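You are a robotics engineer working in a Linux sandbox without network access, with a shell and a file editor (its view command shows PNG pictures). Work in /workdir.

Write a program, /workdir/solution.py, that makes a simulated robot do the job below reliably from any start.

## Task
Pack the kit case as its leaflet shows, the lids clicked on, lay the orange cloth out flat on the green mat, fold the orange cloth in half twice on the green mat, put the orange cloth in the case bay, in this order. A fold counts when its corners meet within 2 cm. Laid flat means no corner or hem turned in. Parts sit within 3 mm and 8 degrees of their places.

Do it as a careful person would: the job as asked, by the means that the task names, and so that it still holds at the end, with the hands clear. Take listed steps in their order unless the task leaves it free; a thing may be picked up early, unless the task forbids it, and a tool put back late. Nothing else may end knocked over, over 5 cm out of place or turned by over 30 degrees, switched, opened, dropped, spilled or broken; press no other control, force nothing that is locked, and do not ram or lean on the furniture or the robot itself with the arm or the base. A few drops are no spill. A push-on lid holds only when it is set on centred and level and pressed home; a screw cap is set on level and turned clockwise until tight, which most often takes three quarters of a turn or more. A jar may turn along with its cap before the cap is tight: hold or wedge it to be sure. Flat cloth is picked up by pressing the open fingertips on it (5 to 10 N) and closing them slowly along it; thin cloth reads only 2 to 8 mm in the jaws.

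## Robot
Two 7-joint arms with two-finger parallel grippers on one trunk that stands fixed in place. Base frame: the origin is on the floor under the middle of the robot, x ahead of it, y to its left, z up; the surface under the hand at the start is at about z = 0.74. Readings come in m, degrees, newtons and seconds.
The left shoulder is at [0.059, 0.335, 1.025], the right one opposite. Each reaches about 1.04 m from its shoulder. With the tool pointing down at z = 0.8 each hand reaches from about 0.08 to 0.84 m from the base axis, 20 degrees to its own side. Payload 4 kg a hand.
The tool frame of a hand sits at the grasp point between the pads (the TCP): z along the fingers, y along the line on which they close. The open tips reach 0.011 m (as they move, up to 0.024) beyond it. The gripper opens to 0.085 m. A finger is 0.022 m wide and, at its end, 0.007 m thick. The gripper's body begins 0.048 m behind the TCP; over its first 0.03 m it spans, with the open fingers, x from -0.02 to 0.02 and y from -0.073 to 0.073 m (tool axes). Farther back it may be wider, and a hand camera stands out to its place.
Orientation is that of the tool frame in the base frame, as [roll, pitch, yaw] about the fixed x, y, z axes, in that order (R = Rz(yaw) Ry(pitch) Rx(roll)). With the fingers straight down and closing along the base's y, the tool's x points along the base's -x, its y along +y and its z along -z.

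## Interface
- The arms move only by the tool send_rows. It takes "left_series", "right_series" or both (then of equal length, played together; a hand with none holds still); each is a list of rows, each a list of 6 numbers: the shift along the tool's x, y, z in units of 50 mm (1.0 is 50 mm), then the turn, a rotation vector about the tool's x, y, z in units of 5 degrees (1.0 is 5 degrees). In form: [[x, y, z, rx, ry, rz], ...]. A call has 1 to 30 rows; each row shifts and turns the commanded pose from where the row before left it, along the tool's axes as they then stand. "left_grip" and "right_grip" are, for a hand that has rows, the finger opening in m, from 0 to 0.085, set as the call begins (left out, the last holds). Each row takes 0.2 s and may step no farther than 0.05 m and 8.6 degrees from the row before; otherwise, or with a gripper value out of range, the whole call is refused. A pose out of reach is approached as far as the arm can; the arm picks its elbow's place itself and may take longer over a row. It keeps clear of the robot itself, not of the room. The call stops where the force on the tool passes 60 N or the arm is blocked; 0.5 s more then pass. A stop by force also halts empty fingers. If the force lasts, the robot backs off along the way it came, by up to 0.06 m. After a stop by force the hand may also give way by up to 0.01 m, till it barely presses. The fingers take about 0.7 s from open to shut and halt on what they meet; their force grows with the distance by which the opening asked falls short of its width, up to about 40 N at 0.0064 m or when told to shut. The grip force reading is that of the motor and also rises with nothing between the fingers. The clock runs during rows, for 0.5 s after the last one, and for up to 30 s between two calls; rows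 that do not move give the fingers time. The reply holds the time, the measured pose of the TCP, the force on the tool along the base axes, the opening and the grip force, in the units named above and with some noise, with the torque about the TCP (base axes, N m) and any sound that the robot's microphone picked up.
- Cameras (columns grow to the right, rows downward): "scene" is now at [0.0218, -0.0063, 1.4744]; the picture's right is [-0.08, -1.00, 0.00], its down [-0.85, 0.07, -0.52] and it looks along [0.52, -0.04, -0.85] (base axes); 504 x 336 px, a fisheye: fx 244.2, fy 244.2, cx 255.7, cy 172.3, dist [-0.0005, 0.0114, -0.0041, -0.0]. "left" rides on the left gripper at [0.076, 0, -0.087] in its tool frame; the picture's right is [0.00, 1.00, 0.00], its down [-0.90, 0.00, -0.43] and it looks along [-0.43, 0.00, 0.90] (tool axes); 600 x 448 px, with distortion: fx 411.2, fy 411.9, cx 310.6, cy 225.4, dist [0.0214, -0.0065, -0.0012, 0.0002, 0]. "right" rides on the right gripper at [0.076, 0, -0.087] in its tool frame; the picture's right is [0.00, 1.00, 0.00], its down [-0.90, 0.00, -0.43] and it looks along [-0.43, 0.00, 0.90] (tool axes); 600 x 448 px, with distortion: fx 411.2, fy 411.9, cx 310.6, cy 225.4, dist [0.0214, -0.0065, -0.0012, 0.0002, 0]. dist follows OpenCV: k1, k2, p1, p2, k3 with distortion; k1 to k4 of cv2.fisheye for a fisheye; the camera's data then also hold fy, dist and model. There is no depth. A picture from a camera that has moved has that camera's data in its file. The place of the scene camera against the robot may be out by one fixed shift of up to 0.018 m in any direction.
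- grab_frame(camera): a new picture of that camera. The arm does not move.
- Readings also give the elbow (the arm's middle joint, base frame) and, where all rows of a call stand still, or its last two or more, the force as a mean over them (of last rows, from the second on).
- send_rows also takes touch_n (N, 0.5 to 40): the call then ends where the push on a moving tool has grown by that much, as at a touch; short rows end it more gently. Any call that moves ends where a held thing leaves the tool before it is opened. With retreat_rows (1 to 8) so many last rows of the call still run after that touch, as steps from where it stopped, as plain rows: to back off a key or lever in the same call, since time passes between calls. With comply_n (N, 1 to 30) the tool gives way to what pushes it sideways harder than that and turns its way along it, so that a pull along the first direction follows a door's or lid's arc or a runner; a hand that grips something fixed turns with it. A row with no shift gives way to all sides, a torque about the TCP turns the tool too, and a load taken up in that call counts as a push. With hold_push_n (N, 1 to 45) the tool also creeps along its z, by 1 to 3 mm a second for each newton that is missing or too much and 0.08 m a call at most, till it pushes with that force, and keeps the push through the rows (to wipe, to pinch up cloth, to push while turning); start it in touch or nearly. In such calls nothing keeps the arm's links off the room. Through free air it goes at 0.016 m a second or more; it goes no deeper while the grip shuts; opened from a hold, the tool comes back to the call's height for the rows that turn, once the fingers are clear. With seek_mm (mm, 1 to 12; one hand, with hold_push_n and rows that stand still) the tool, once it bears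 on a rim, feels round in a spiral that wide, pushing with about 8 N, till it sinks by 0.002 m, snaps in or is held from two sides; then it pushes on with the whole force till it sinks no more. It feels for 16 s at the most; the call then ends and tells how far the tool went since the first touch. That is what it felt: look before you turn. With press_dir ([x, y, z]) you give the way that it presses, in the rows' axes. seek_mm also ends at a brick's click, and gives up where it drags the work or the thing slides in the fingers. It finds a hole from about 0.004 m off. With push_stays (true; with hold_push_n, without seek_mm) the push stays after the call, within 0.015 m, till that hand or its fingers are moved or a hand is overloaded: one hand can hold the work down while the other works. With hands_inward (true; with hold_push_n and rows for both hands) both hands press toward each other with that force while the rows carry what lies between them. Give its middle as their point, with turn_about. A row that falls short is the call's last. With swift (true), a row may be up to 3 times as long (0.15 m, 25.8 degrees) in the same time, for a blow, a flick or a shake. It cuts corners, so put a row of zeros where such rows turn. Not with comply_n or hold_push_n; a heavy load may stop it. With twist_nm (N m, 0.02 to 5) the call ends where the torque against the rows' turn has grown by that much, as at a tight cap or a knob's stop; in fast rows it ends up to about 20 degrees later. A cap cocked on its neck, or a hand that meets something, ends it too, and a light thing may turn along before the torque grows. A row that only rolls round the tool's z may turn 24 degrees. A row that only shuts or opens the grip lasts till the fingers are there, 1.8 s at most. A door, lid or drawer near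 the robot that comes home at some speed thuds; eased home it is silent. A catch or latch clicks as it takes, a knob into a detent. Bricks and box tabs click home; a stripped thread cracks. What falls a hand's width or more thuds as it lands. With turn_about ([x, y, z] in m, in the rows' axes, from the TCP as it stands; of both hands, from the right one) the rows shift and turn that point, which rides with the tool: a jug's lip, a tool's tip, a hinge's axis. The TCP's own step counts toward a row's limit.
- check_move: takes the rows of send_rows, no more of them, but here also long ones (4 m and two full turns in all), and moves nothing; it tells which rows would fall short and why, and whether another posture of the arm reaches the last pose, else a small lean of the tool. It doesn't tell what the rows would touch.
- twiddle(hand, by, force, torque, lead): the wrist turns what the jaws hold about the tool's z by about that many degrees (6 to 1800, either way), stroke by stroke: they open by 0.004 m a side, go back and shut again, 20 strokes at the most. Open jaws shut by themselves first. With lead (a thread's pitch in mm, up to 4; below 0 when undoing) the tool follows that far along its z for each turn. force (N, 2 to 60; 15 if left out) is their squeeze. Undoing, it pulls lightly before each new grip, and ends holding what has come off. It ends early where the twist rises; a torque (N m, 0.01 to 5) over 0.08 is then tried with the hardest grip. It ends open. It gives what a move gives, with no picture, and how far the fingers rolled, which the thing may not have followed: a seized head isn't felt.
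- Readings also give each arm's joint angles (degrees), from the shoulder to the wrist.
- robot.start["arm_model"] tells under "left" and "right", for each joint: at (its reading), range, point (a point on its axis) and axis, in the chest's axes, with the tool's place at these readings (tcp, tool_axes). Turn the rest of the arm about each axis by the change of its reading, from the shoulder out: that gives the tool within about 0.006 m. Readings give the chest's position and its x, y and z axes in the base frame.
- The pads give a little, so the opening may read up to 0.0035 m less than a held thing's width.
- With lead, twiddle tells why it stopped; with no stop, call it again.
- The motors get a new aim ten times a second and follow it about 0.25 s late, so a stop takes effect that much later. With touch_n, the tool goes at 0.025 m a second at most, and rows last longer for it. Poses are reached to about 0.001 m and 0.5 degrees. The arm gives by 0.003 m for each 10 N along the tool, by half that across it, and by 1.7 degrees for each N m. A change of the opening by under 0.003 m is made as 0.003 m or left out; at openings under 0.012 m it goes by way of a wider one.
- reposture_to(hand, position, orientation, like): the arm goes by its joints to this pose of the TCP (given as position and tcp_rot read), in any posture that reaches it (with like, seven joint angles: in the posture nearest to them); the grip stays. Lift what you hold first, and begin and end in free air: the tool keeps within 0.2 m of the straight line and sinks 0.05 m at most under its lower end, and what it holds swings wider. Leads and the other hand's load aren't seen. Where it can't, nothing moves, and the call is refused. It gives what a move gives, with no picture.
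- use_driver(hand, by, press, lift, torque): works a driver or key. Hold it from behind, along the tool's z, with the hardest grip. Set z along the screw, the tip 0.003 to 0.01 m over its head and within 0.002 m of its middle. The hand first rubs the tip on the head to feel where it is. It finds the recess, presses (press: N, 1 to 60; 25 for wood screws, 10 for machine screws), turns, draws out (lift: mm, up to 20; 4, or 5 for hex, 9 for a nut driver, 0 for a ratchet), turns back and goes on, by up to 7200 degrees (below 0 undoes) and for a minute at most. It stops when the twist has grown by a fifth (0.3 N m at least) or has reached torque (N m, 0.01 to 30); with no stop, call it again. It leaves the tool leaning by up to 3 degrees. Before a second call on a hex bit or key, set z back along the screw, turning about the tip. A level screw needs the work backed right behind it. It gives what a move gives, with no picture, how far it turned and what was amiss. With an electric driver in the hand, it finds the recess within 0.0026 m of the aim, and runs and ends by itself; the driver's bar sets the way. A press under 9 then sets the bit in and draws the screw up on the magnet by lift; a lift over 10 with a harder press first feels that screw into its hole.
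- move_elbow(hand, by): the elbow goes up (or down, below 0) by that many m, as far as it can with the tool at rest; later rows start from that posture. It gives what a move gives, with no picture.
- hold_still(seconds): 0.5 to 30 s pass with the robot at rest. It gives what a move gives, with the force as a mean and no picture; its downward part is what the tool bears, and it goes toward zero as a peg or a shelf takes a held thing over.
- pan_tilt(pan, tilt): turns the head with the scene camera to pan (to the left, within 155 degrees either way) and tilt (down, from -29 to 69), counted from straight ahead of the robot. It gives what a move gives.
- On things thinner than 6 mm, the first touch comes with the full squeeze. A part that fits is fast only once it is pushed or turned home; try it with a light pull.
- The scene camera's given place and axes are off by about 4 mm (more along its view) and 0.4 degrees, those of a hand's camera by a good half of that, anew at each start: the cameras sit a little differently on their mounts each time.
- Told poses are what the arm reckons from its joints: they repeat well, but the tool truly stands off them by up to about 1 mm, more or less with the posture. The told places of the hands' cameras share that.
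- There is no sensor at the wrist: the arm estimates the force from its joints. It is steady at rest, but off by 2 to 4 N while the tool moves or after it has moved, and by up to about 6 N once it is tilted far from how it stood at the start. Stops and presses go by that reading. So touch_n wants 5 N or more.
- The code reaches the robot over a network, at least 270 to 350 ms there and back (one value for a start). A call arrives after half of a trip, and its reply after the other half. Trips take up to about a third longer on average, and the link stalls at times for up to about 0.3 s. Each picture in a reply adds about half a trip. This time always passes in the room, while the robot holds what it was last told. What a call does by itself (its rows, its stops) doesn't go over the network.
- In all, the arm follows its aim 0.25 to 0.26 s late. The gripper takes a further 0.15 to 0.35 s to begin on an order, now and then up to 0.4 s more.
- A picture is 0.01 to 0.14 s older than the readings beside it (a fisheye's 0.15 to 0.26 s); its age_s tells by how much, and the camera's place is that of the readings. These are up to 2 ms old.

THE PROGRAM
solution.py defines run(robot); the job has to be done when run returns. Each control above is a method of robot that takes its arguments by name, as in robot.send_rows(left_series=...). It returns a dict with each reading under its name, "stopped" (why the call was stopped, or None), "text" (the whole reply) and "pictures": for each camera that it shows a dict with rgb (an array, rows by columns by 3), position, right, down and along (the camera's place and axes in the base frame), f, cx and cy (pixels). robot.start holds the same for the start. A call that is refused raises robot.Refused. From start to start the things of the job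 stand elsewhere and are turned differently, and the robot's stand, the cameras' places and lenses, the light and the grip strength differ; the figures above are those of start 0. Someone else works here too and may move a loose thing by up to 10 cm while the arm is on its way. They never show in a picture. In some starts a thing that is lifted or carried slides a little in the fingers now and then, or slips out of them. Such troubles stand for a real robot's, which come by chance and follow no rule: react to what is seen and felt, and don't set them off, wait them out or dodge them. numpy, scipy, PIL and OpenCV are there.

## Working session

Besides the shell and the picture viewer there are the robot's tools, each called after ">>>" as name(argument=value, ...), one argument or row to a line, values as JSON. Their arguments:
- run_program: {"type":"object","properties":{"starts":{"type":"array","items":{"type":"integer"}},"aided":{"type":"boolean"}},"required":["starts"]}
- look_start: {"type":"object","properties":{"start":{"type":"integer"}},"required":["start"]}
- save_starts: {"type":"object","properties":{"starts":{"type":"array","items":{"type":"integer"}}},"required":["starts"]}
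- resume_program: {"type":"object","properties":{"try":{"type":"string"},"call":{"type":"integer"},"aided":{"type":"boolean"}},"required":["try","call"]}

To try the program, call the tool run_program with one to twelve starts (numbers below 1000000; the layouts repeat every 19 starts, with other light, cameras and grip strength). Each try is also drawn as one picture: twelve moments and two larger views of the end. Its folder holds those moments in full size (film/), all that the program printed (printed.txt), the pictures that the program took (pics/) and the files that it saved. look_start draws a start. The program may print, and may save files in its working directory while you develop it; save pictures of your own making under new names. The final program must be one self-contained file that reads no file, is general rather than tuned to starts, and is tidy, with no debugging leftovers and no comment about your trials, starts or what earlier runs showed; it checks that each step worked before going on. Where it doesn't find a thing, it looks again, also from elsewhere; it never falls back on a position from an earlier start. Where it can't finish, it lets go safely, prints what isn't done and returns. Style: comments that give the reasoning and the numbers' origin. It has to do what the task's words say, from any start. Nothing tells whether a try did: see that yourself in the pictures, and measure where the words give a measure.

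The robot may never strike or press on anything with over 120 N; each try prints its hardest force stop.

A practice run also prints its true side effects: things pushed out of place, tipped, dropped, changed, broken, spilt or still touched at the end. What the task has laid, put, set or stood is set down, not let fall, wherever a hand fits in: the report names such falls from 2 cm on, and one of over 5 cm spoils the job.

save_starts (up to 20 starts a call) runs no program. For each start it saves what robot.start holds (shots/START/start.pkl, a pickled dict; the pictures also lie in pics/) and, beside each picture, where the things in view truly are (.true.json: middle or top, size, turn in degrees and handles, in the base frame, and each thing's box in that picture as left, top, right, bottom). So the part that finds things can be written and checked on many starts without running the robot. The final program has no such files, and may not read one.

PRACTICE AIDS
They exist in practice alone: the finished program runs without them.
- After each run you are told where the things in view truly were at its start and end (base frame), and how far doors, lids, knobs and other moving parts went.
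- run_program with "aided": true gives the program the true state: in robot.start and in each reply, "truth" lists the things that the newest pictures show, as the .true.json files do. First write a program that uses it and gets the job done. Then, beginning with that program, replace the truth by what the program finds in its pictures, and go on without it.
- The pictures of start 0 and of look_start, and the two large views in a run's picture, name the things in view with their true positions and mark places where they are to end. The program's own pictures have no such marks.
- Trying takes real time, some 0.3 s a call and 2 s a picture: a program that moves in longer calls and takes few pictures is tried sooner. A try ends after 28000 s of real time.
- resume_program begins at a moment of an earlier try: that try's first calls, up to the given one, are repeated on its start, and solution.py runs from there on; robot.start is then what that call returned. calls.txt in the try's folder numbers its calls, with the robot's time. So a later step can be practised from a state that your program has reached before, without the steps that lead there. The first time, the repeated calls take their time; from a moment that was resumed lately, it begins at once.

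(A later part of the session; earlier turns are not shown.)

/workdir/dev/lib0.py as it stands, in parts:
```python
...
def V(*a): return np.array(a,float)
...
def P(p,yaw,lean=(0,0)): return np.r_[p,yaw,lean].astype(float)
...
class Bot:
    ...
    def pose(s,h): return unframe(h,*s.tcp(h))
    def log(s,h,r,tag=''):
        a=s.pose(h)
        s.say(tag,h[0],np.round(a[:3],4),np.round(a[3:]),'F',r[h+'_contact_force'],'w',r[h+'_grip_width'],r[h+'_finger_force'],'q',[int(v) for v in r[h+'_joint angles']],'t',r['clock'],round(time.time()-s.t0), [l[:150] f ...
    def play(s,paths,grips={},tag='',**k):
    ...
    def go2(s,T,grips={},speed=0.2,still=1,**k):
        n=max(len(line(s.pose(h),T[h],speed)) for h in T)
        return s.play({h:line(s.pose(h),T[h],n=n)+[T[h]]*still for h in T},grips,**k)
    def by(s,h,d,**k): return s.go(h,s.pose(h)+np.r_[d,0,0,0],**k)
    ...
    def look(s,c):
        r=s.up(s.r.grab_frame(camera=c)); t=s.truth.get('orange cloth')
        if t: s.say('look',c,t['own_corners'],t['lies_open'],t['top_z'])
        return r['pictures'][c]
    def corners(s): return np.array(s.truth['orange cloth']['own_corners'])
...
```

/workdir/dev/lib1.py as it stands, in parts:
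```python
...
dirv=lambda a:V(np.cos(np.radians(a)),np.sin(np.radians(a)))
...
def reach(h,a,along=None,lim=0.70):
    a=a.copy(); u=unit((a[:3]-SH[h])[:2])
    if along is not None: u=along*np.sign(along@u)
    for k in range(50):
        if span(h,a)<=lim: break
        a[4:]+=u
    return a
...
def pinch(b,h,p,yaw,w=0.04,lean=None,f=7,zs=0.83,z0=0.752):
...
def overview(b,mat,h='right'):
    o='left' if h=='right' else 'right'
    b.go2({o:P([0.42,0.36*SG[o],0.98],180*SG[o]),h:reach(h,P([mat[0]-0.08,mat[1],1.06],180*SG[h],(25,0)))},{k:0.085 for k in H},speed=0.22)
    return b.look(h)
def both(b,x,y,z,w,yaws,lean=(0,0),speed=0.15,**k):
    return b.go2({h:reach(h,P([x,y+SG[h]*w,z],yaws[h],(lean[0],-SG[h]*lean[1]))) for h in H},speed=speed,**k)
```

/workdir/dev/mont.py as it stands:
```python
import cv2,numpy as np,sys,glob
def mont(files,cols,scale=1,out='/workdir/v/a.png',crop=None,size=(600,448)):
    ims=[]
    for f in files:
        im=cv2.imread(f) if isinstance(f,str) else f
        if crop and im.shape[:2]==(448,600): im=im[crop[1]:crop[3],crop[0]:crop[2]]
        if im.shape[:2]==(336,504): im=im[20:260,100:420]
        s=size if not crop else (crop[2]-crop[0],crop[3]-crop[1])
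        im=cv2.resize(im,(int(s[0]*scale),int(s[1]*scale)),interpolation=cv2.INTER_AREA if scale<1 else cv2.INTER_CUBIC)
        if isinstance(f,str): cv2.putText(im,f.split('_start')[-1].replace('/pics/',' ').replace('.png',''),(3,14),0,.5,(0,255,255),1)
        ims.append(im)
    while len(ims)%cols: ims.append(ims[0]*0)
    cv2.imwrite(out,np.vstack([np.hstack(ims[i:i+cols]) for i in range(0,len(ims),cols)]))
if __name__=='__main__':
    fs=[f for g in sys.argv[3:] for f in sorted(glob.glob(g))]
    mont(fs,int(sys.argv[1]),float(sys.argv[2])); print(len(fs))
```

>>> resume_program(
  try="006_start5",
  call=42,
  aided=true,
)

```text
start 5: the program ran to its end; ended at 246 s after 107 calls; force stops 0; side effects: none; picture: runs/007_start5/film.png
truly, at the start (base frame, m): red parts pot middle [0.583, 0.152, 0.761], turned -104.0 degrees; yellow parts pot middle [0.534, 0.376, 0.761], turned -85.0 degrees; blue parts pot middle [0.524, 0.077, 0.761], turned -17.0 degrees; dark pusher middle [0.479, 0.346, 0.768], turned 2.0 degrees; red pot lid middle [0.492, 0.286, 0.748], turned -84.0 degrees; yellow pot lid middle [0.511, 0.185, 0.748], turned -67.0 degrees; blue pot lid middle [0.573, 0.296, 0.748], turned 71.0 degrees; orange cloth middle [0.77, -0.131, 0.759], its own corners [[0.653, -0.098, 0.761], [0.715, -0.222, 0.741], [0.755, -0.194, 0.741], [0.842, -0.07, 0.741]], 27% lying open; green mat top [0.685, -0.115, 0.74], turned -90.0 degrees; case bay top [0.771, 0.25, 0.746], turned -90.0 degrees; black lock pack middle [0.645, 0.52, 0.748], turned -86.0 degrees; kit case middle [0.745, 0.25, 0.755], turned -90.0 degrees; red lock pack middle [0.755, 0.52, 0.748], turned -93.0 degrees; brown mailer right inner wall middle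 [0.705, 0.621, 0.741], turned to 0.0 degrees (shut 90.0, open 0.0); brown mailer right wall top middle [0.705, 0.655, 0.741], turned to 0.0 degrees (shut 90.0, open 0.0); brown mailer right front ear middle [0.618, 0.7, 0.741], turned to -0.0 degrees (shut 90.0, open 0.0)
truly, at the end (base frame, m): red parts pot middle [0.583, 0.152, 0.761], turned -104.0 degrees; yellow parts pot middle [0.534, 0.376, 0.761], turned -85.0 degrees; blue parts pot middle [0.731, 0.32, 0.767], turned -100.0 degrees; dark pusher middle [0.479, 0.346, 0.768], turned 2.0 degrees; red pot lid middle [0.492, 0.286, 0.748], turned -84.0 degrees; yellow pot lid middle [0.511, 0.185, 0.748], turned -67.0 degrees; blue pot lid middle [0.573, 0.296, 0.748], turned 71.0 degrees; orange cloth middle [0.647, -0.144, 0.741], its own corners [[0.769, -0.007, 0.752], [0.776, -0.246, 0.743], [0.491, -0.283, 0.741], [0.467, -0.031, 0.743]], 92% lying open; green mat top [0.685, -0.115, 0.74], turned -90.0 degrees; case bay top [0.771, 0.25, 0.746], turned -90.0 degrees; clear case lid middle [0.8, -0.472, 0.751], turned -90.0 degrees; kit case middle [0.745, 0.25, 0.755], turned -90.0 degrees
truly, parts that move: brown mailer right inner wall turns from 90 (shut) to 0 (open) degrees: 0 at the start, 0 to 0 on the way, 0 at the end; brown mailer right wall top turns from 90 (shut) to 0 (open) degrees: 0 at the start, 0 to 0 on the way, 0 at the end; brown mailer right front ear turns from 90 (shut) to 0 (open) degrees: -0 at the start, -0 to -0 on the way, -0 at the end
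```

```bash
cd /workdir; grep -h "===\|PINCH\|CORNER\|MOVED" runs/007*/log.txt | cut -c1-130; python3 - <<'EOF'
import sys,glob; sys.path.insert(0,'dev')
from mont import mont
f=[x for x in sorted(glob.glob('runs/007_start5/pics/*.png')) if 'scene' not in x][-24:]
mont(f,6,1.3,crop=(190,220,430,448))
EOF
```

```text
===  right 0.014 0.0 [ 0.515 -0.247  0.741] [ 0.52277817 -0.23922183]
PINCH r [ 0.5241 -0.2383  0.7413] [-225.    0.    0.] F [1.0, -0.8, 7.0] w 0.0 16.2 q [16, 43, 8, 101, -10, 35, -46] t 104.0 25 
CORNER rel tip [-0.0155 -0.017  -0.0357] top -0.016700731075720343
MOVED [-0.001 -0.002  0.   ]
===  left 0.014 0.0 [0.516 0.002 0.743] [ 0.523 -0.009]
PINCH l [ 0.5245 -0.0107  0.7413] [270.   0.  -0.] F [2.1, -0.8, 5.7] w 0.0065 2.7 q [45, 53, 17, 78, -17, 50, -113] t 126.5 70 
CORNER rel tip [-0.0172  0.0125 -0.0255] top -0.007500731075720357
MOVED [-0.002  0.001 -0.001]
===  right 0.02 0.0 [ 0.514 -0.249  0.741] [ 0.52389949 -0.23910051]
PINCH r [ 0.5253 -0.239   0.7415] [-225.    0.   -0.] F [-0.8, -1.6, 6.9] w 0.0015 1.5 q [17, 43, 9, 101, -10, 36, -47] t 147.0 10
CORNER rel tip [-0.0214 -0.0225 -0.0362] top -0.01720014621621302
MOVED [-0.005 -0.006  0.   ]
===  left 0.02 0.0 [ 0.508 -0.003  0.742] [ 0.518 -0.014]
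PINCH l [ 0.5198 -0.015   0.7411] [270.   0.   0.] F [1.7, 1.2, 7.6] w 0.0013 1.4 q [46, 53, 18, 78, -18, 50, -113] t 168.5 158 
CORNER rel tip [-0.022   0.0112 -0.0348] top -0.016800182770071337
MOVED [-0.002  0.     0.   ]
===  right 0.026 -0.004 [ 0.509 -0.255  0.741] [ 0.51819239 -0.24580761]
PINCH r [ 0.519  -0.2456  0.7414] [-225.   -0.    0.] F [-1.3, -2.7, 6.7] w 0.002 19.6 q [16, 43, 9, 102, -10, 35, -45] t 185.2 18
CORNER rel tip [-0.0009  0.0004 -0.0017] top 0.0033000000000000806
MOVED [-0.006 -0.007  0.   ]
===  left 0.026 -0.004 [ 0.496 -0.013  0.743] [ 0.505 -0.024]
PINCH l [ 0.5058 -0.0247  0.741 ] [270.   0.  -0.] F [0.2, 1.3, 7.1] w 0.0 14.6 q [48, 52, 18, 79, -19, 50, -114] t 202.2 221 
CORNER rel tip [-0.0236  0.0105 -0.0336] top -0.016600365539641726
MOVED [-0.005 -0.001  0.   ]
===  right 0.04 -0.018 [ 0.502 -0.265  0.741] [ 0.50624264 -0.26075736]
PINCH r [ 0.5074 -0.2596  0.7416] [-225.    0.    0.] F [1.3, -1.6, 6.4] w 0.002 19.9 q [14, 41, 9, 105, -11, 33, -43] t 218.9 250
CORNER rel tip [-0.0008 -0.0007 -0.0014] top 0.007599634460358273
MOVED [-0.006 -0.014  0.   ]
===  left 0.04 -0.018 [ 0.477 -0.03   0.743] [ 0.479 -0.041]
PINCH l [ 0.4799 -0.0413  0.7412] [270.   0.   0.] F [0.6, -0.2, 7.4] w 0.0 16.5 q [51, 52, 18, 81, -19, 49, -117] t 236.1 296 
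CORNER rel tip [-0.0223  0.0098 -0.032 ] top -0.015000182770071424
MOVED [-0.01  -0.001  0.   ]
```

View /workdir/v/a.png

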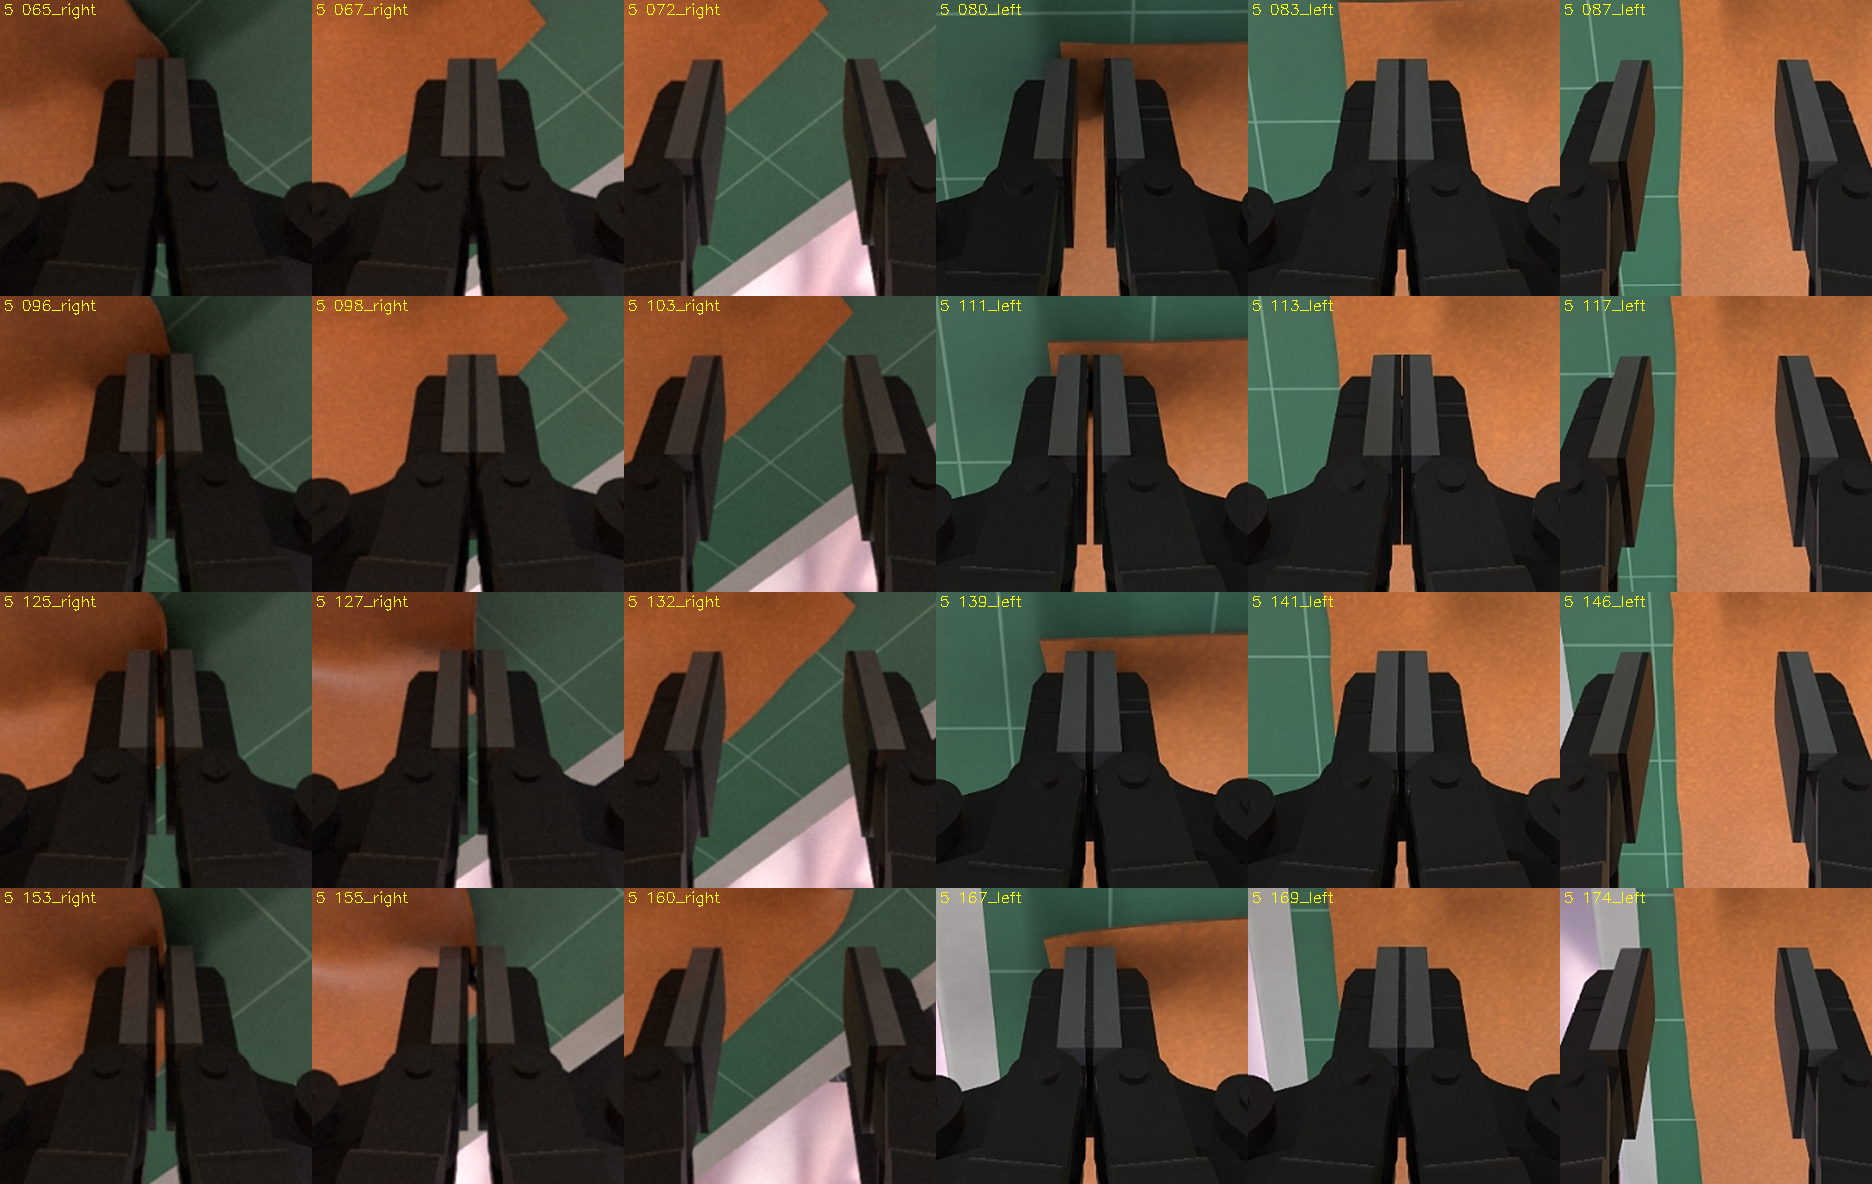

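```bash
cd /workdir
cd dev && cat >> lib1.py <<'EOF'
def tip_pinch(b,h,c,a,bite=0.029,w=0.036,yaw=None,**k):
    d=dirv(a); yaw=SG[h]*270+a if yaw is None else yaw
    r=pinch(b,h,c[:2]+d*(bite-w/2),yaw,w=w,zs=0.80,**k)
    b.by(h,[0,0,0.008],grip=0.0,speed=0.05,tag='GRIP')
def release(b,hs,w=0.03,out=V(0.01,0,0.06)):
    b.play({h:[b.pose(h)]*2 for h in hs},{h:w for h in hs})
    b.go2({h:reach(h,b.pose(h)+np.r_[out,0,0,0]) for h in hs},speed=0.1,still=0)
def pair(b,pts,yaws,lean=(0,0),**k):
    return b.go2({h:reach(h,P(pts[h],yaws[h],(lean[0],-SG[h]*lean[1]))) for h in H},**k)
EOF
cat > x5.py <<'EOF'
def run(robot):
    b=Bot(robot); b.look('right'); b.look('scene'); mat=V(*b.truth['green mat']['top'])
    edge=mat[0]-0.245; y=mat[1]; Y={'left':270,'right':-270}
    def take():
        b.look('scene');C=b.corners(); near=C[np.argsort(C[:,0])[:2]]; near=near[np.argsort(near[:,1])]
        tip_pinch(b,'right',near[0],45)
        b.look('scene');C=b.corners(); near=C[np.argsort(C[:,0])[:2]]; near=near[np.argsort(near[:,1])]
        tip_pinch(b,'left',near[1],-45)
        b.look('scene'); return b.corners()
    take(); w=0.128
    both(b,edge+0.15,y,0.95,w,Y,(0,15),still=0)
    both(b,edge+0.1,y,1.1,w,Y,(0,15),still=0);b.look('scene')
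    both(b,edge-0.04,y,1.1,w,Y,(0,15),still=0)
    both(b,edge-0.04,y,0.85,w,Y,(0,15),still=0)
    both(b,edge+0.04,y,0.78,w,Y,(0,10),still=0)
    both(b,edge+0.37,y,0.765,w,Y,(0,0),speed=0.12,still=0)
    both(b,edge+0.38,y,0.746,w,Y,(0,0)); b.look('left')
    release(b,H); b.look('left')
    overview(b,mat)
    C=take(); far=C[np.argsort(C[:,0])[2:]]; far=far[np.argsort(far[:,1])]
    s={h:b.pose(h) for h in H}; e={'right':far[0]+V(-0.003,0.002,0.006),'left':far[1]+V(-0.003,-0.002,0.006)}
    paths={h:[] for h in H}
    for t in np.linspace(0,1,23)[1:]:
        for h in H:
            u=(1-np.cos(np.pi*t))/2*0.5+t*0.5
            p=s[h][:3]+(e[h]-s[h][:3])*u+V(0,0,0.11*np.sin(np.pi*t))
            paths[h].append(reach(h,P(p,s[h][3]+(Y[h]-s[h][3])*min(1,2*t))))
    b.play({h:paths[h]+[paths[h][-1]] for h in H}); b.look('left'); b.look('scene')
    release(b,H); b.look('left')
    overview(b,mat)
EOF
cat lib0.py lib1.py x5.py > ../solution.py
```

```text
(no output)
```

>>> resume_program(
  try="006_start5",
  call=42,
  aided=true,
)

```text
start 5: the program ran to its end; ended at 176 s after 50 calls; force stops 0; side effects: none; picture: runs/008_start5/film.png
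truly, at the start (base frame, m): red parts pot middle [0.583, 0.152, 0.761], turned -104.0 degrees; yellow parts pot middle [0.534, 0.376, 0.761], turned -85.0 degrees; blue parts pot middle [0.524, 0.077, 0.761], turned -17.0 degrees; dark pusher middle [0.479, 0.346, 0.768], turned 2.0 degrees; red pot lid middle [0.492, 0.286, 0.748], turned -84.0 degrees; yellow pot lid middle [0.511, 0.185, 0.748], turned -67.0 degrees; blue pot lid middle [0.573, 0.296, 0.748], turned 71.0 degrees; orange cloth middle [0.77, -0.131, 0.759], its own corners [[0.653, -0.098, 0.761], [0.715, -0.222, 0.741], [0.755, -0.194, 0.741], [0.842, -0.07, 0.741]], 27% lying open; green mat top [0.685, -0.115, 0.74], turned -90.0 degrees; case bay top [0.771, 0.25, 0.746], turned -90.0 degrees; black lock pack middle [0.645, 0.52, 0.748], turned -86.0 degrees; kit case middle [0.745, 0.25, 0.755], turned -90.0 degrees; red lock pack middle [0.755, 0.52, 0.748], turned -93.0 degrees; brown mailer right inner wall middle [0.705, 0.621, 0.741], turned to 0.0 degrees (shut 90.0, open 0.0); brown mailer right wall top middle [0.705, 0.655, 0.741], turned to 0.0 degrees (shut 90.0, open 0.0); brown mailer right front ear middle [0.618, 0.7, 0.741], turned to -0.0 degrees (shut 90.0, open 0.0)
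truly, at the end (base frame, m): red parts pot middle [0.583, 0.152, 0.761], turned -104.0 degrees; yellow parts pot middle [0.534, 0.376, 0.761], turned -85.0 degrees; blue parts pot middle [0.731, 0.32, 0.767], turned -100.0 degrees; dark pusher middle [0.479, 0.346, 0.768], turned 2.0 degrees; red pot lid middle [0.492, 0.286, 0.748], turned -84.0 degrees; yellow pot lid middle [0.511, 0.185, 0.748], turned -67.0 degrees; blue pot lid middle [0.573, 0.296, 0.748], turned 71.0 degrees; orange cloth middle [0.751, -0.12, 0.742], its own corners [[0.796, 0.009, 0.746], [0.807, -0.227, 0.746], [0.837, -0.232, 0.741], [0.81, 0.017, 0.741]], 48% lying open; green mat top [0.685, -0.115, 0.74], turned -90.0 degrees; case bay top [0.771, 0.25, 0.746], turned -90.0 degrees; black lock pack middle [0.645, 0.52, 0.748], turned -86.0 degrees; kit case middle [0.745, 0.25, 0.755], turned -90.0 degrees; red lock pack middle [0.755, 0.52, 0.748], turned -93.0 degrees
truly, parts that move: brown mailer right inner wall turns from 90 (shut) to 0 (open) degrees: 0 at the start, 0 to 0 on the way, 0 at the end; brown mailer right wall top turns from 90 (shut) to 0 (open) degrees: 0 at the start, 0 to 0 on the way, 0 at the end; brown mailer right front ear turns from 90 (shut) to 0 (open) degrees: -0 at the start, -0 to -0 on the way, -0 at the end
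```

```bash
cd /workdir; grep -h "PINCH\|GRIP\|look\|reach" runs/008*/log.txt | cut -c1-150; python3 - <<'EOF'
import sys,glob; sys.path.insert(0,'dev')
from mont import mont
f=sorted(glob.glob('runs/008_start5/pics/*.png'))[-11:]
mont([f[i] for i in (0,1,2,3,7,8,9,10)],4,0.8)
EOF
```

```text
look right [[0.823, 0.005, 0.753], [0.809, -0.232, 0.743], [0.515, -0.247, 0.741], [0.523, 0.01, 0.743]] 0.91 0.76
look scene [[0.823, 0.005, 0.753], [0.809, -0.232, 0.743], [0.515, -0.247, 0.741], [0.523, 0.01, 0.743]] 0.91 0.76
look scene [[0.823, 0.005, 0.753], [0.809, -0.232, 0.743], [0.515, -0.247, 0.741], [0.523, 0.01, 0.743]] 0.91 0.76
PINCH r [ 0.5231 -0.2391  0.7415] [-225.    0.    0.] F [0.0, -2.8, 6.9] w 0.0015 19.7 q [14, 43, 5, 101, -6, 35, -50] t 101.8 26 
GRIP r [ 0.5226 -0.239   0.7461] [-225.    0.   -0.] F [2.4, -2.4, -0.5] w 0.0015 19.4 q [14, 42, 5, 101, -5, 36, -50] t 103.2 32 
look scene [[0.808, -0.005, 0.754], [0.792, -0.244, 0.743], [0.523, -0.24, 0.747], [0.503, -0.006, 0.743]] 0.89 0.759
PINCH l [ 0.512  -0.0146  0.7411] [225.   0.  -0.] F [-0.5, -0.1, 6.4] w 0.0015 19.6 q [37, 52, 0, 79, 0, 47, -83] t 112.4 72 
GRIP l [ 0.5119 -0.0133  0.7437] [225.  -0.   0.] F [2.0, -0.2, -2.0] w 0.0015 20.1 q [36, 51, 0, 79, 0, 48, -82] t 113.6 78 
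look scene [[0.799, 0.001, 0.753], [0.787, -0.238, 0.743], [0.523, -0.239, 0.747], [0.512, -0.014, 0.748]] 0.89 0.759
look scene [[0.544, 0.001, 0.755], [0.562, -0.235, 0.77], [0.54, -0.243, 1.1], [0.539, 0.014, 1.105]] 0.06 1.109
look left [[0.49, 0.015, 0.745], [0.484, -0.238, 0.741], [0.82, -0.244, 0.747], [0.819, 0.014, 0.751]] 0.98 0.753
look left [[0.491, 0.016, 0.745], [0.49, -0.236, 0.741], [0.842, -0.237, 0.742], [0.84, 0.016, 0.751]] 0.99 0.751
look right [[0.491, 0.016, 0.745], [0.49, -0.236, 0.741], [0.842, -0.237, 0.742], [0.84, 0.016, 0.751]] 0.99 0.751
look scene [[0.491, 0.016, 0.745], [0.49, -0.236, 0.741], [0.842, -0.237, 0.742], [0.84, 0.016, 0.751]] 0.99 0.751
PINCH r [ 0.4993 -0.2281  0.7415] [-225.    0.    0.] F [0.3, -2.1, 6.4] w 0.0025 20.4 q [19, 41, 10, 105, -12, 33, -46] t 148.4 197 
GRIP r [ 0.4982 -0.2287  0.7454] [-225.   -0.   -0.] F [0.5, -1.4, -2.1] w 0.0025 19.8 q [19, 41, 10, 105, -12, 34, -47] t 149.7 203 
look scene [[0.477, 0.005, 0.745], [0.494, -0.235, 0.741], [0.831, -0.244, 0.742], [0.827, 0.008, 0.752]] 0.99 0.756
PINCH l [ 0.4853 -0.0056  0.7414] [225.   0.  -0.] F [0.6, -0.1, 7.6] w 0.002 20.1 q [36, 49, -3, 85, 2, 44, -85] t 158.6 239 
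GRIP l [ 0.4842 -0.0053  0.7437] [225.   0.  -0.] F [-0.1, -2.6, -1.3] w 0.002 20.1 q [36, 49, -2, 86, 2, 44, -85] t 159.8 245 
look scene [[0.483, -0.007, 0.743], [0.494, -0.233, 0.741], [0.822, -0.231, 0.742], [0.812, 0.022, 0.751]] 0.97 0.756
look left [[0.807, 0.009, 0.757], [0.81, -0.222, 0.745], [0.831, -0.232, 0.741], [0.809, 0.019, 0.746]] 0.47 0.762
look scene [[0.807, 0.009, 0.757], [0.81, -0.222, 0.745], [0.831, -0.232, 0.741], [0.809, 0.019, 0.746]] 0.47 0.762
look left [[0.796, 0.009, 0.746], [0.807, -0.227, 0.746], [0.837, -0.232, 0.741], [0.81, 0.017, 0.741]] 0.48 0.76
look right [[0.796, 0.009, 0.746], [0.807, -0.227, 0.746], [0.837, -0.232, 0.741], [0.81, 0.017, 0.741]] 0.48 0.76
```

View /workdir/v/a.png

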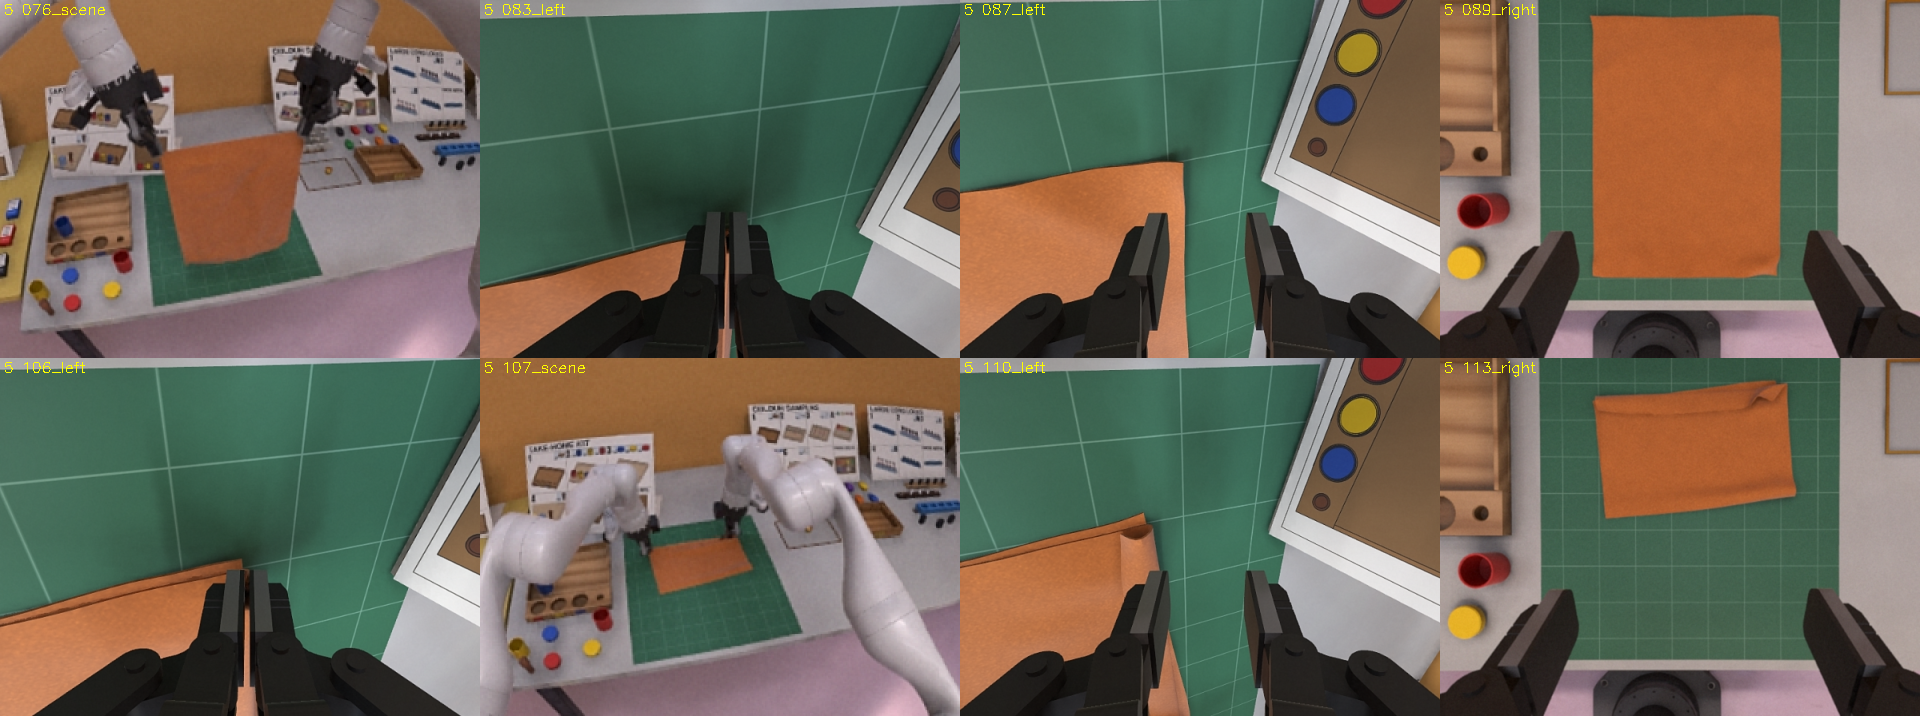

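```bash
cd /workdir
tail -22 runs/008_start5/calls.txt | tr '\n' ';'; cd dev && cat > x6.py <<'EOF'
def run(robot):
    b=Bot(robot); b.look('right'); b.look('scene'); mat=V(*b.truth['green mat']['top'])
    s={h:b.pose(h) for h in H}
    for h in H: b.log(h,b.last)
    for h in H: s[h][2]=0.7465
    b.play({h:[s[h]+V(0.01,0,0,0,0,0),s[h]+V(0.015,0,0,0,0,0)] for h in H},{h:0.05 for h in H}); b.look('left');b.look('right')
    for dx in (0.03,0.045,0.06):
        b.go2({h:s[h]+V(dx,0,0,0,0,0) for h in H},speed=0.04); b.look('left');b.look('right')
    b.go2({h:reach(h,b.pose(h)+V(0,0,0.05,0,0,0)) for h in H},speed=0.1,still=0)
    overview(b,mat)
EOF
cat lib0.py lib1.py x6.py > ../solution.py
```

```text
71 139.8 s grab_frame;72 140.3 s grab_frame;73 143.1 s send_rows;74 144.5 s send_rows;75 146.3 s send_rows;76 148.4 s send_rows;77 149.7 s send_rows;78 150.1 s grab_frame;79 153.3 s send_rows;80 154.7 s send_rows;81 156.5 s send_rows;82 158.6 s send_rows;83 159.8 s send_rows;84 160.2 s grab_frame;85 165.8 s send_rows;86 166.2 s grab_frame;87 166.7 s grab_frame;88 169.6 s send_rows;89 171.3 s send_rows;90 171.6 s grab_frame;91 175.8 s send_rows;92 176.1 s grab_frame;
```

>>> resume_program(
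  try="008_start5",
  call=87,
  aided=true,
)

```text
start 5: the program ran to its end; ended at 187 s after 17 calls; force stops 0; side effects: none; picture: runs/009_start5/film.png
truly, at the start (base frame, m): red parts pot middle [0.583, 0.152, 0.761], turned -104.0 degrees; yellow parts pot middle [0.534, 0.376, 0.761], turned -85.0 degrees; blue parts pot middle [0.524, 0.077, 0.761], turned -17.0 degrees; dark pusher middle [0.479, 0.346, 0.768], turned 2.0 degrees; red pot lid middle [0.492, 0.286, 0.748], turned -84.0 degrees; yellow pot lid middle [0.511, 0.185, 0.748], turned -67.0 degrees; blue pot lid middle [0.573, 0.296, 0.748], turned 71.0 degrees; orange cloth middle [0.77, -0.131, 0.759], its own corners [[0.653, -0.098, 0.761], [0.715, -0.222, 0.741], [0.755, -0.194, 0.741], [0.842, -0.07, 0.741]], 27% lying open; green mat top [0.685, -0.115, 0.74], turned -90.0 degrees; case bay top [0.771, 0.25, 0.746], turned -90.0 degrees; black lock pack middle [0.645, 0.52, 0.748], turned -86.0 degrees; kit case middle [0.745, 0.25, 0.755], turned -90.0 degrees; red lock pack middle [0.755, 0.52, 0.748], turned -93.0 degrees; brown mailer right inner wall middle [0.705, 0.621, 0.741], turned to 0.0 degrees (shut 90.0, open 0.0); brown mailer right wall top middle [0.705, 0.655, 0.741], turned to 0.0 degrees (shut 90.0, open 0.0); brown mailer right front ear middle [0.618, 0.7, 0.741], turned to -0.0 degrees (shut 90.0, open 0.0)
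truly, at the end (base frame, m): red parts pot middle [0.583, 0.152, 0.761], turned -104.0 degrees; yellow parts pot middle [0.534, 0.376, 0.761], turned -85.0 degrees; blue parts pot middle [0.731, 0.32, 0.767], turned -100.0 degrees; dark pusher middle [0.479, 0.346, 0.768], turned 2.0 degrees; red pot lid middle [0.492, 0.286, 0.748], turned -84.0 degrees; yellow pot lid middle [0.511, 0.185, 0.748], turned -67.0 degrees; blue pot lid middle [0.573, 0.296, 0.748], turned 71.0 degrees; orange cloth middle [0.759, -0.13, 0.742], its own corners [[0.802, -0.003, 0.745], [0.818, -0.231, 0.747], [0.848, -0.237, 0.741], [0.814, 0.008, 0.741]], 47% lying open; green mat top [0.685, -0.115, 0.74], turned -90.0 degrees; case bay top [0.771, 0.25, 0.746], turned -90.0 degrees; black lock pack middle [0.645, 0.52, 0.748], turned -86.0 degrees; kit case middle [0.745, 0.25, 0.755], turned -90.0 degrees
truly, parts that move: brown mailer right inner wall turns from 90 (shut) to 0 (open) degrees: 0 at the start, 0 to 0 on the way, 0 at the end; brown mailer right wall top turns from 90 (shut) to 0 (open) degrees: 0 at the start, 0 to 0 on the way, 0 at the end; brown mailer right front ear turns from 90 (shut) to 0 (open) degrees: -0 at the start, -0 to -0 on the way, -0 at the end
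```

```bash
cd /workdir; cat runs/009*/log.txt | cut -c1-130 | grep -v "look left"; python3 - <<'EOF'
import sys,glob; sys.path.insert(0,'dev')
from mont import mont
f=sorted(glob.glob('runs/009_start5/pics/*.png'))[-9:]
mont([f[i] for i in (0,2,4,6,1,3,5,7)],4,1.3,crop=(130,150,470,448))
EOF
```

```text
look right [[0.807, 0.009, 0.757], [0.81, -0.222, 0.745], [0.831, -0.232, 0.741], [0.809, 0.019, 0.746]] 0.47 0.762
look scene [[0.807, 0.009, 0.757], [0.81, -0.222, 0.745], [0.831, -0.232, 0.741], [0.809, 0.019, 0.746]] 0.47 0.762
 l [0.8077 0.0129 0.7565] [270.  18.  -8.] F [2.3, -7.1, -3.3] w 0.002 20.1 q [24, 70, 8, 36, -10, 53, -108] t 166.7 6 ['taken']
 r [ 0.8184 -0.222   0.7499] [-270.   12.    2.] F [-0.6, 5.0, 1.9] w 0.0025 19.8 q [13, 70, 22, 37, -24, 62, -88] t 166.7 6 ['tak
 l [0.8244 0.0217 0.7473] [270.  18.  -8.] F [1.1, -0.2, 1.9] w 0.0505 0.3 q [23, 74, 9, 29, -10, 56, -108] t 169.7 11 
 r [ 0.8331 -0.232   0.7462] [-270.   12.    1.] F [1.7, -1.3, 2.2] w 0.0505 0.0 q [12, 74, 23, 29, -24, 66, -90] t 169.7 11 
look right [[0.804, -0.008, 0.745], [0.8, -0.232, 0.742], [0.821, -0.245, 0.741], [0.817, 0.003, 0.741]] 0.45 0.765
 l [0.8372 0.0151 0.747 ] [270.  18.  -8.] F [-3.5, 1.7, 2.9] w 0.0508 0.3 q [22, 80, 9, 15, -10, 64, -109] t 172.4 22 
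 r [ 0.8484 -0.2221  0.7463] [-270.   12.    2.] F [0.1, -1.4, 2.7] w 0.0505 0.3 q [10, 79, 23, 16, -24, 73, -93] t 172.4 22 
look right [[0.804, -0.007, 0.745], [0.814, -0.222, 0.742], [0.835, -0.235, 0.741], [0.816, 0.004, 0.741]] 0.46 0.763
 l [0.8515 0.0141 0.7472] [270.  19.  -8.] F [-0.6, 2.7, 3.5] w 0.0508 0.6 q [22, 85, 43, 3, -45, 71, -109] t 176.6 40 ['right han
 r [ 0.8582 -0.2229  0.7467] [-270.   12.    3.] F [0.5, -1.5, 2.9] w 0.0505 0.4 q [8, 84, 27, 3, -28, 79, -95] t 176.6 40 ['right
look right [[0.803, -0.004, 0.745], [0.824, -0.224, 0.742], [0.846, -0.235, 0.741], [0.815, 0.006, 0.741]] 0.47 0.757
 l [0.8516 0.0141 0.7472] [270.  19.  -8.] F [-0.5, 2.6, 3.3] w 0.0508 0.2 q [22, 85, 44, 3, -45, 71, -110] t 179.1 53 ['left hand
 r [ 0.8595 -0.2214  0.7468] [-270.   12.    3.] F [-0.2, -2.1, 3.1] w 0.0505 0.5 q [7, 85, 28, 1, -29, 80, -96] t 179.1 53 ['left
look right [[0.802, -0.003, 0.745], [0.825, -0.222, 0.742], [0.847, -0.233, 0.741], [0.814, 0.007, 0.741]] 0.47 0.757
 l [0.8518 0.0129 0.7949] [270.  26. -11.] F [0.9, 1.4, -1.0] w 0.0505 0.0 q [32, 71, 39, 39, -47, 50, -93] t 181.9 66 
 r [ 0.8591 -0.2211  0.7949] [-270.   20.    4.] F [1.5, -2.1, -0.8] w 0.0505 0.1 q [14, 67, 26, 39, -29, 56, -85] t 181.9 66 
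 l [0.4178 0.359  0.9785] [180.   0.  -0.] F [-0.5, -0.5, -1.1] w 0.0853 0.1 q [20, 9, 30, 105, -5, 66, 11] t 185.9 70 
 r [ 0.6053 -0.1159  1.0599] [-180.   25.    0.] F [1.4, -3.4, 0.2] w 0.0853 0.1 q [39, 20, 16, 80, 5, 56, -26] t 185.9 70 
look right [[0.802, -0.003, 0.745], [0.818, -0.231, 0.747], [0.848, -0.237, 0.741], [0.814, 0.008, 0.741]] 0.47 0.766
```

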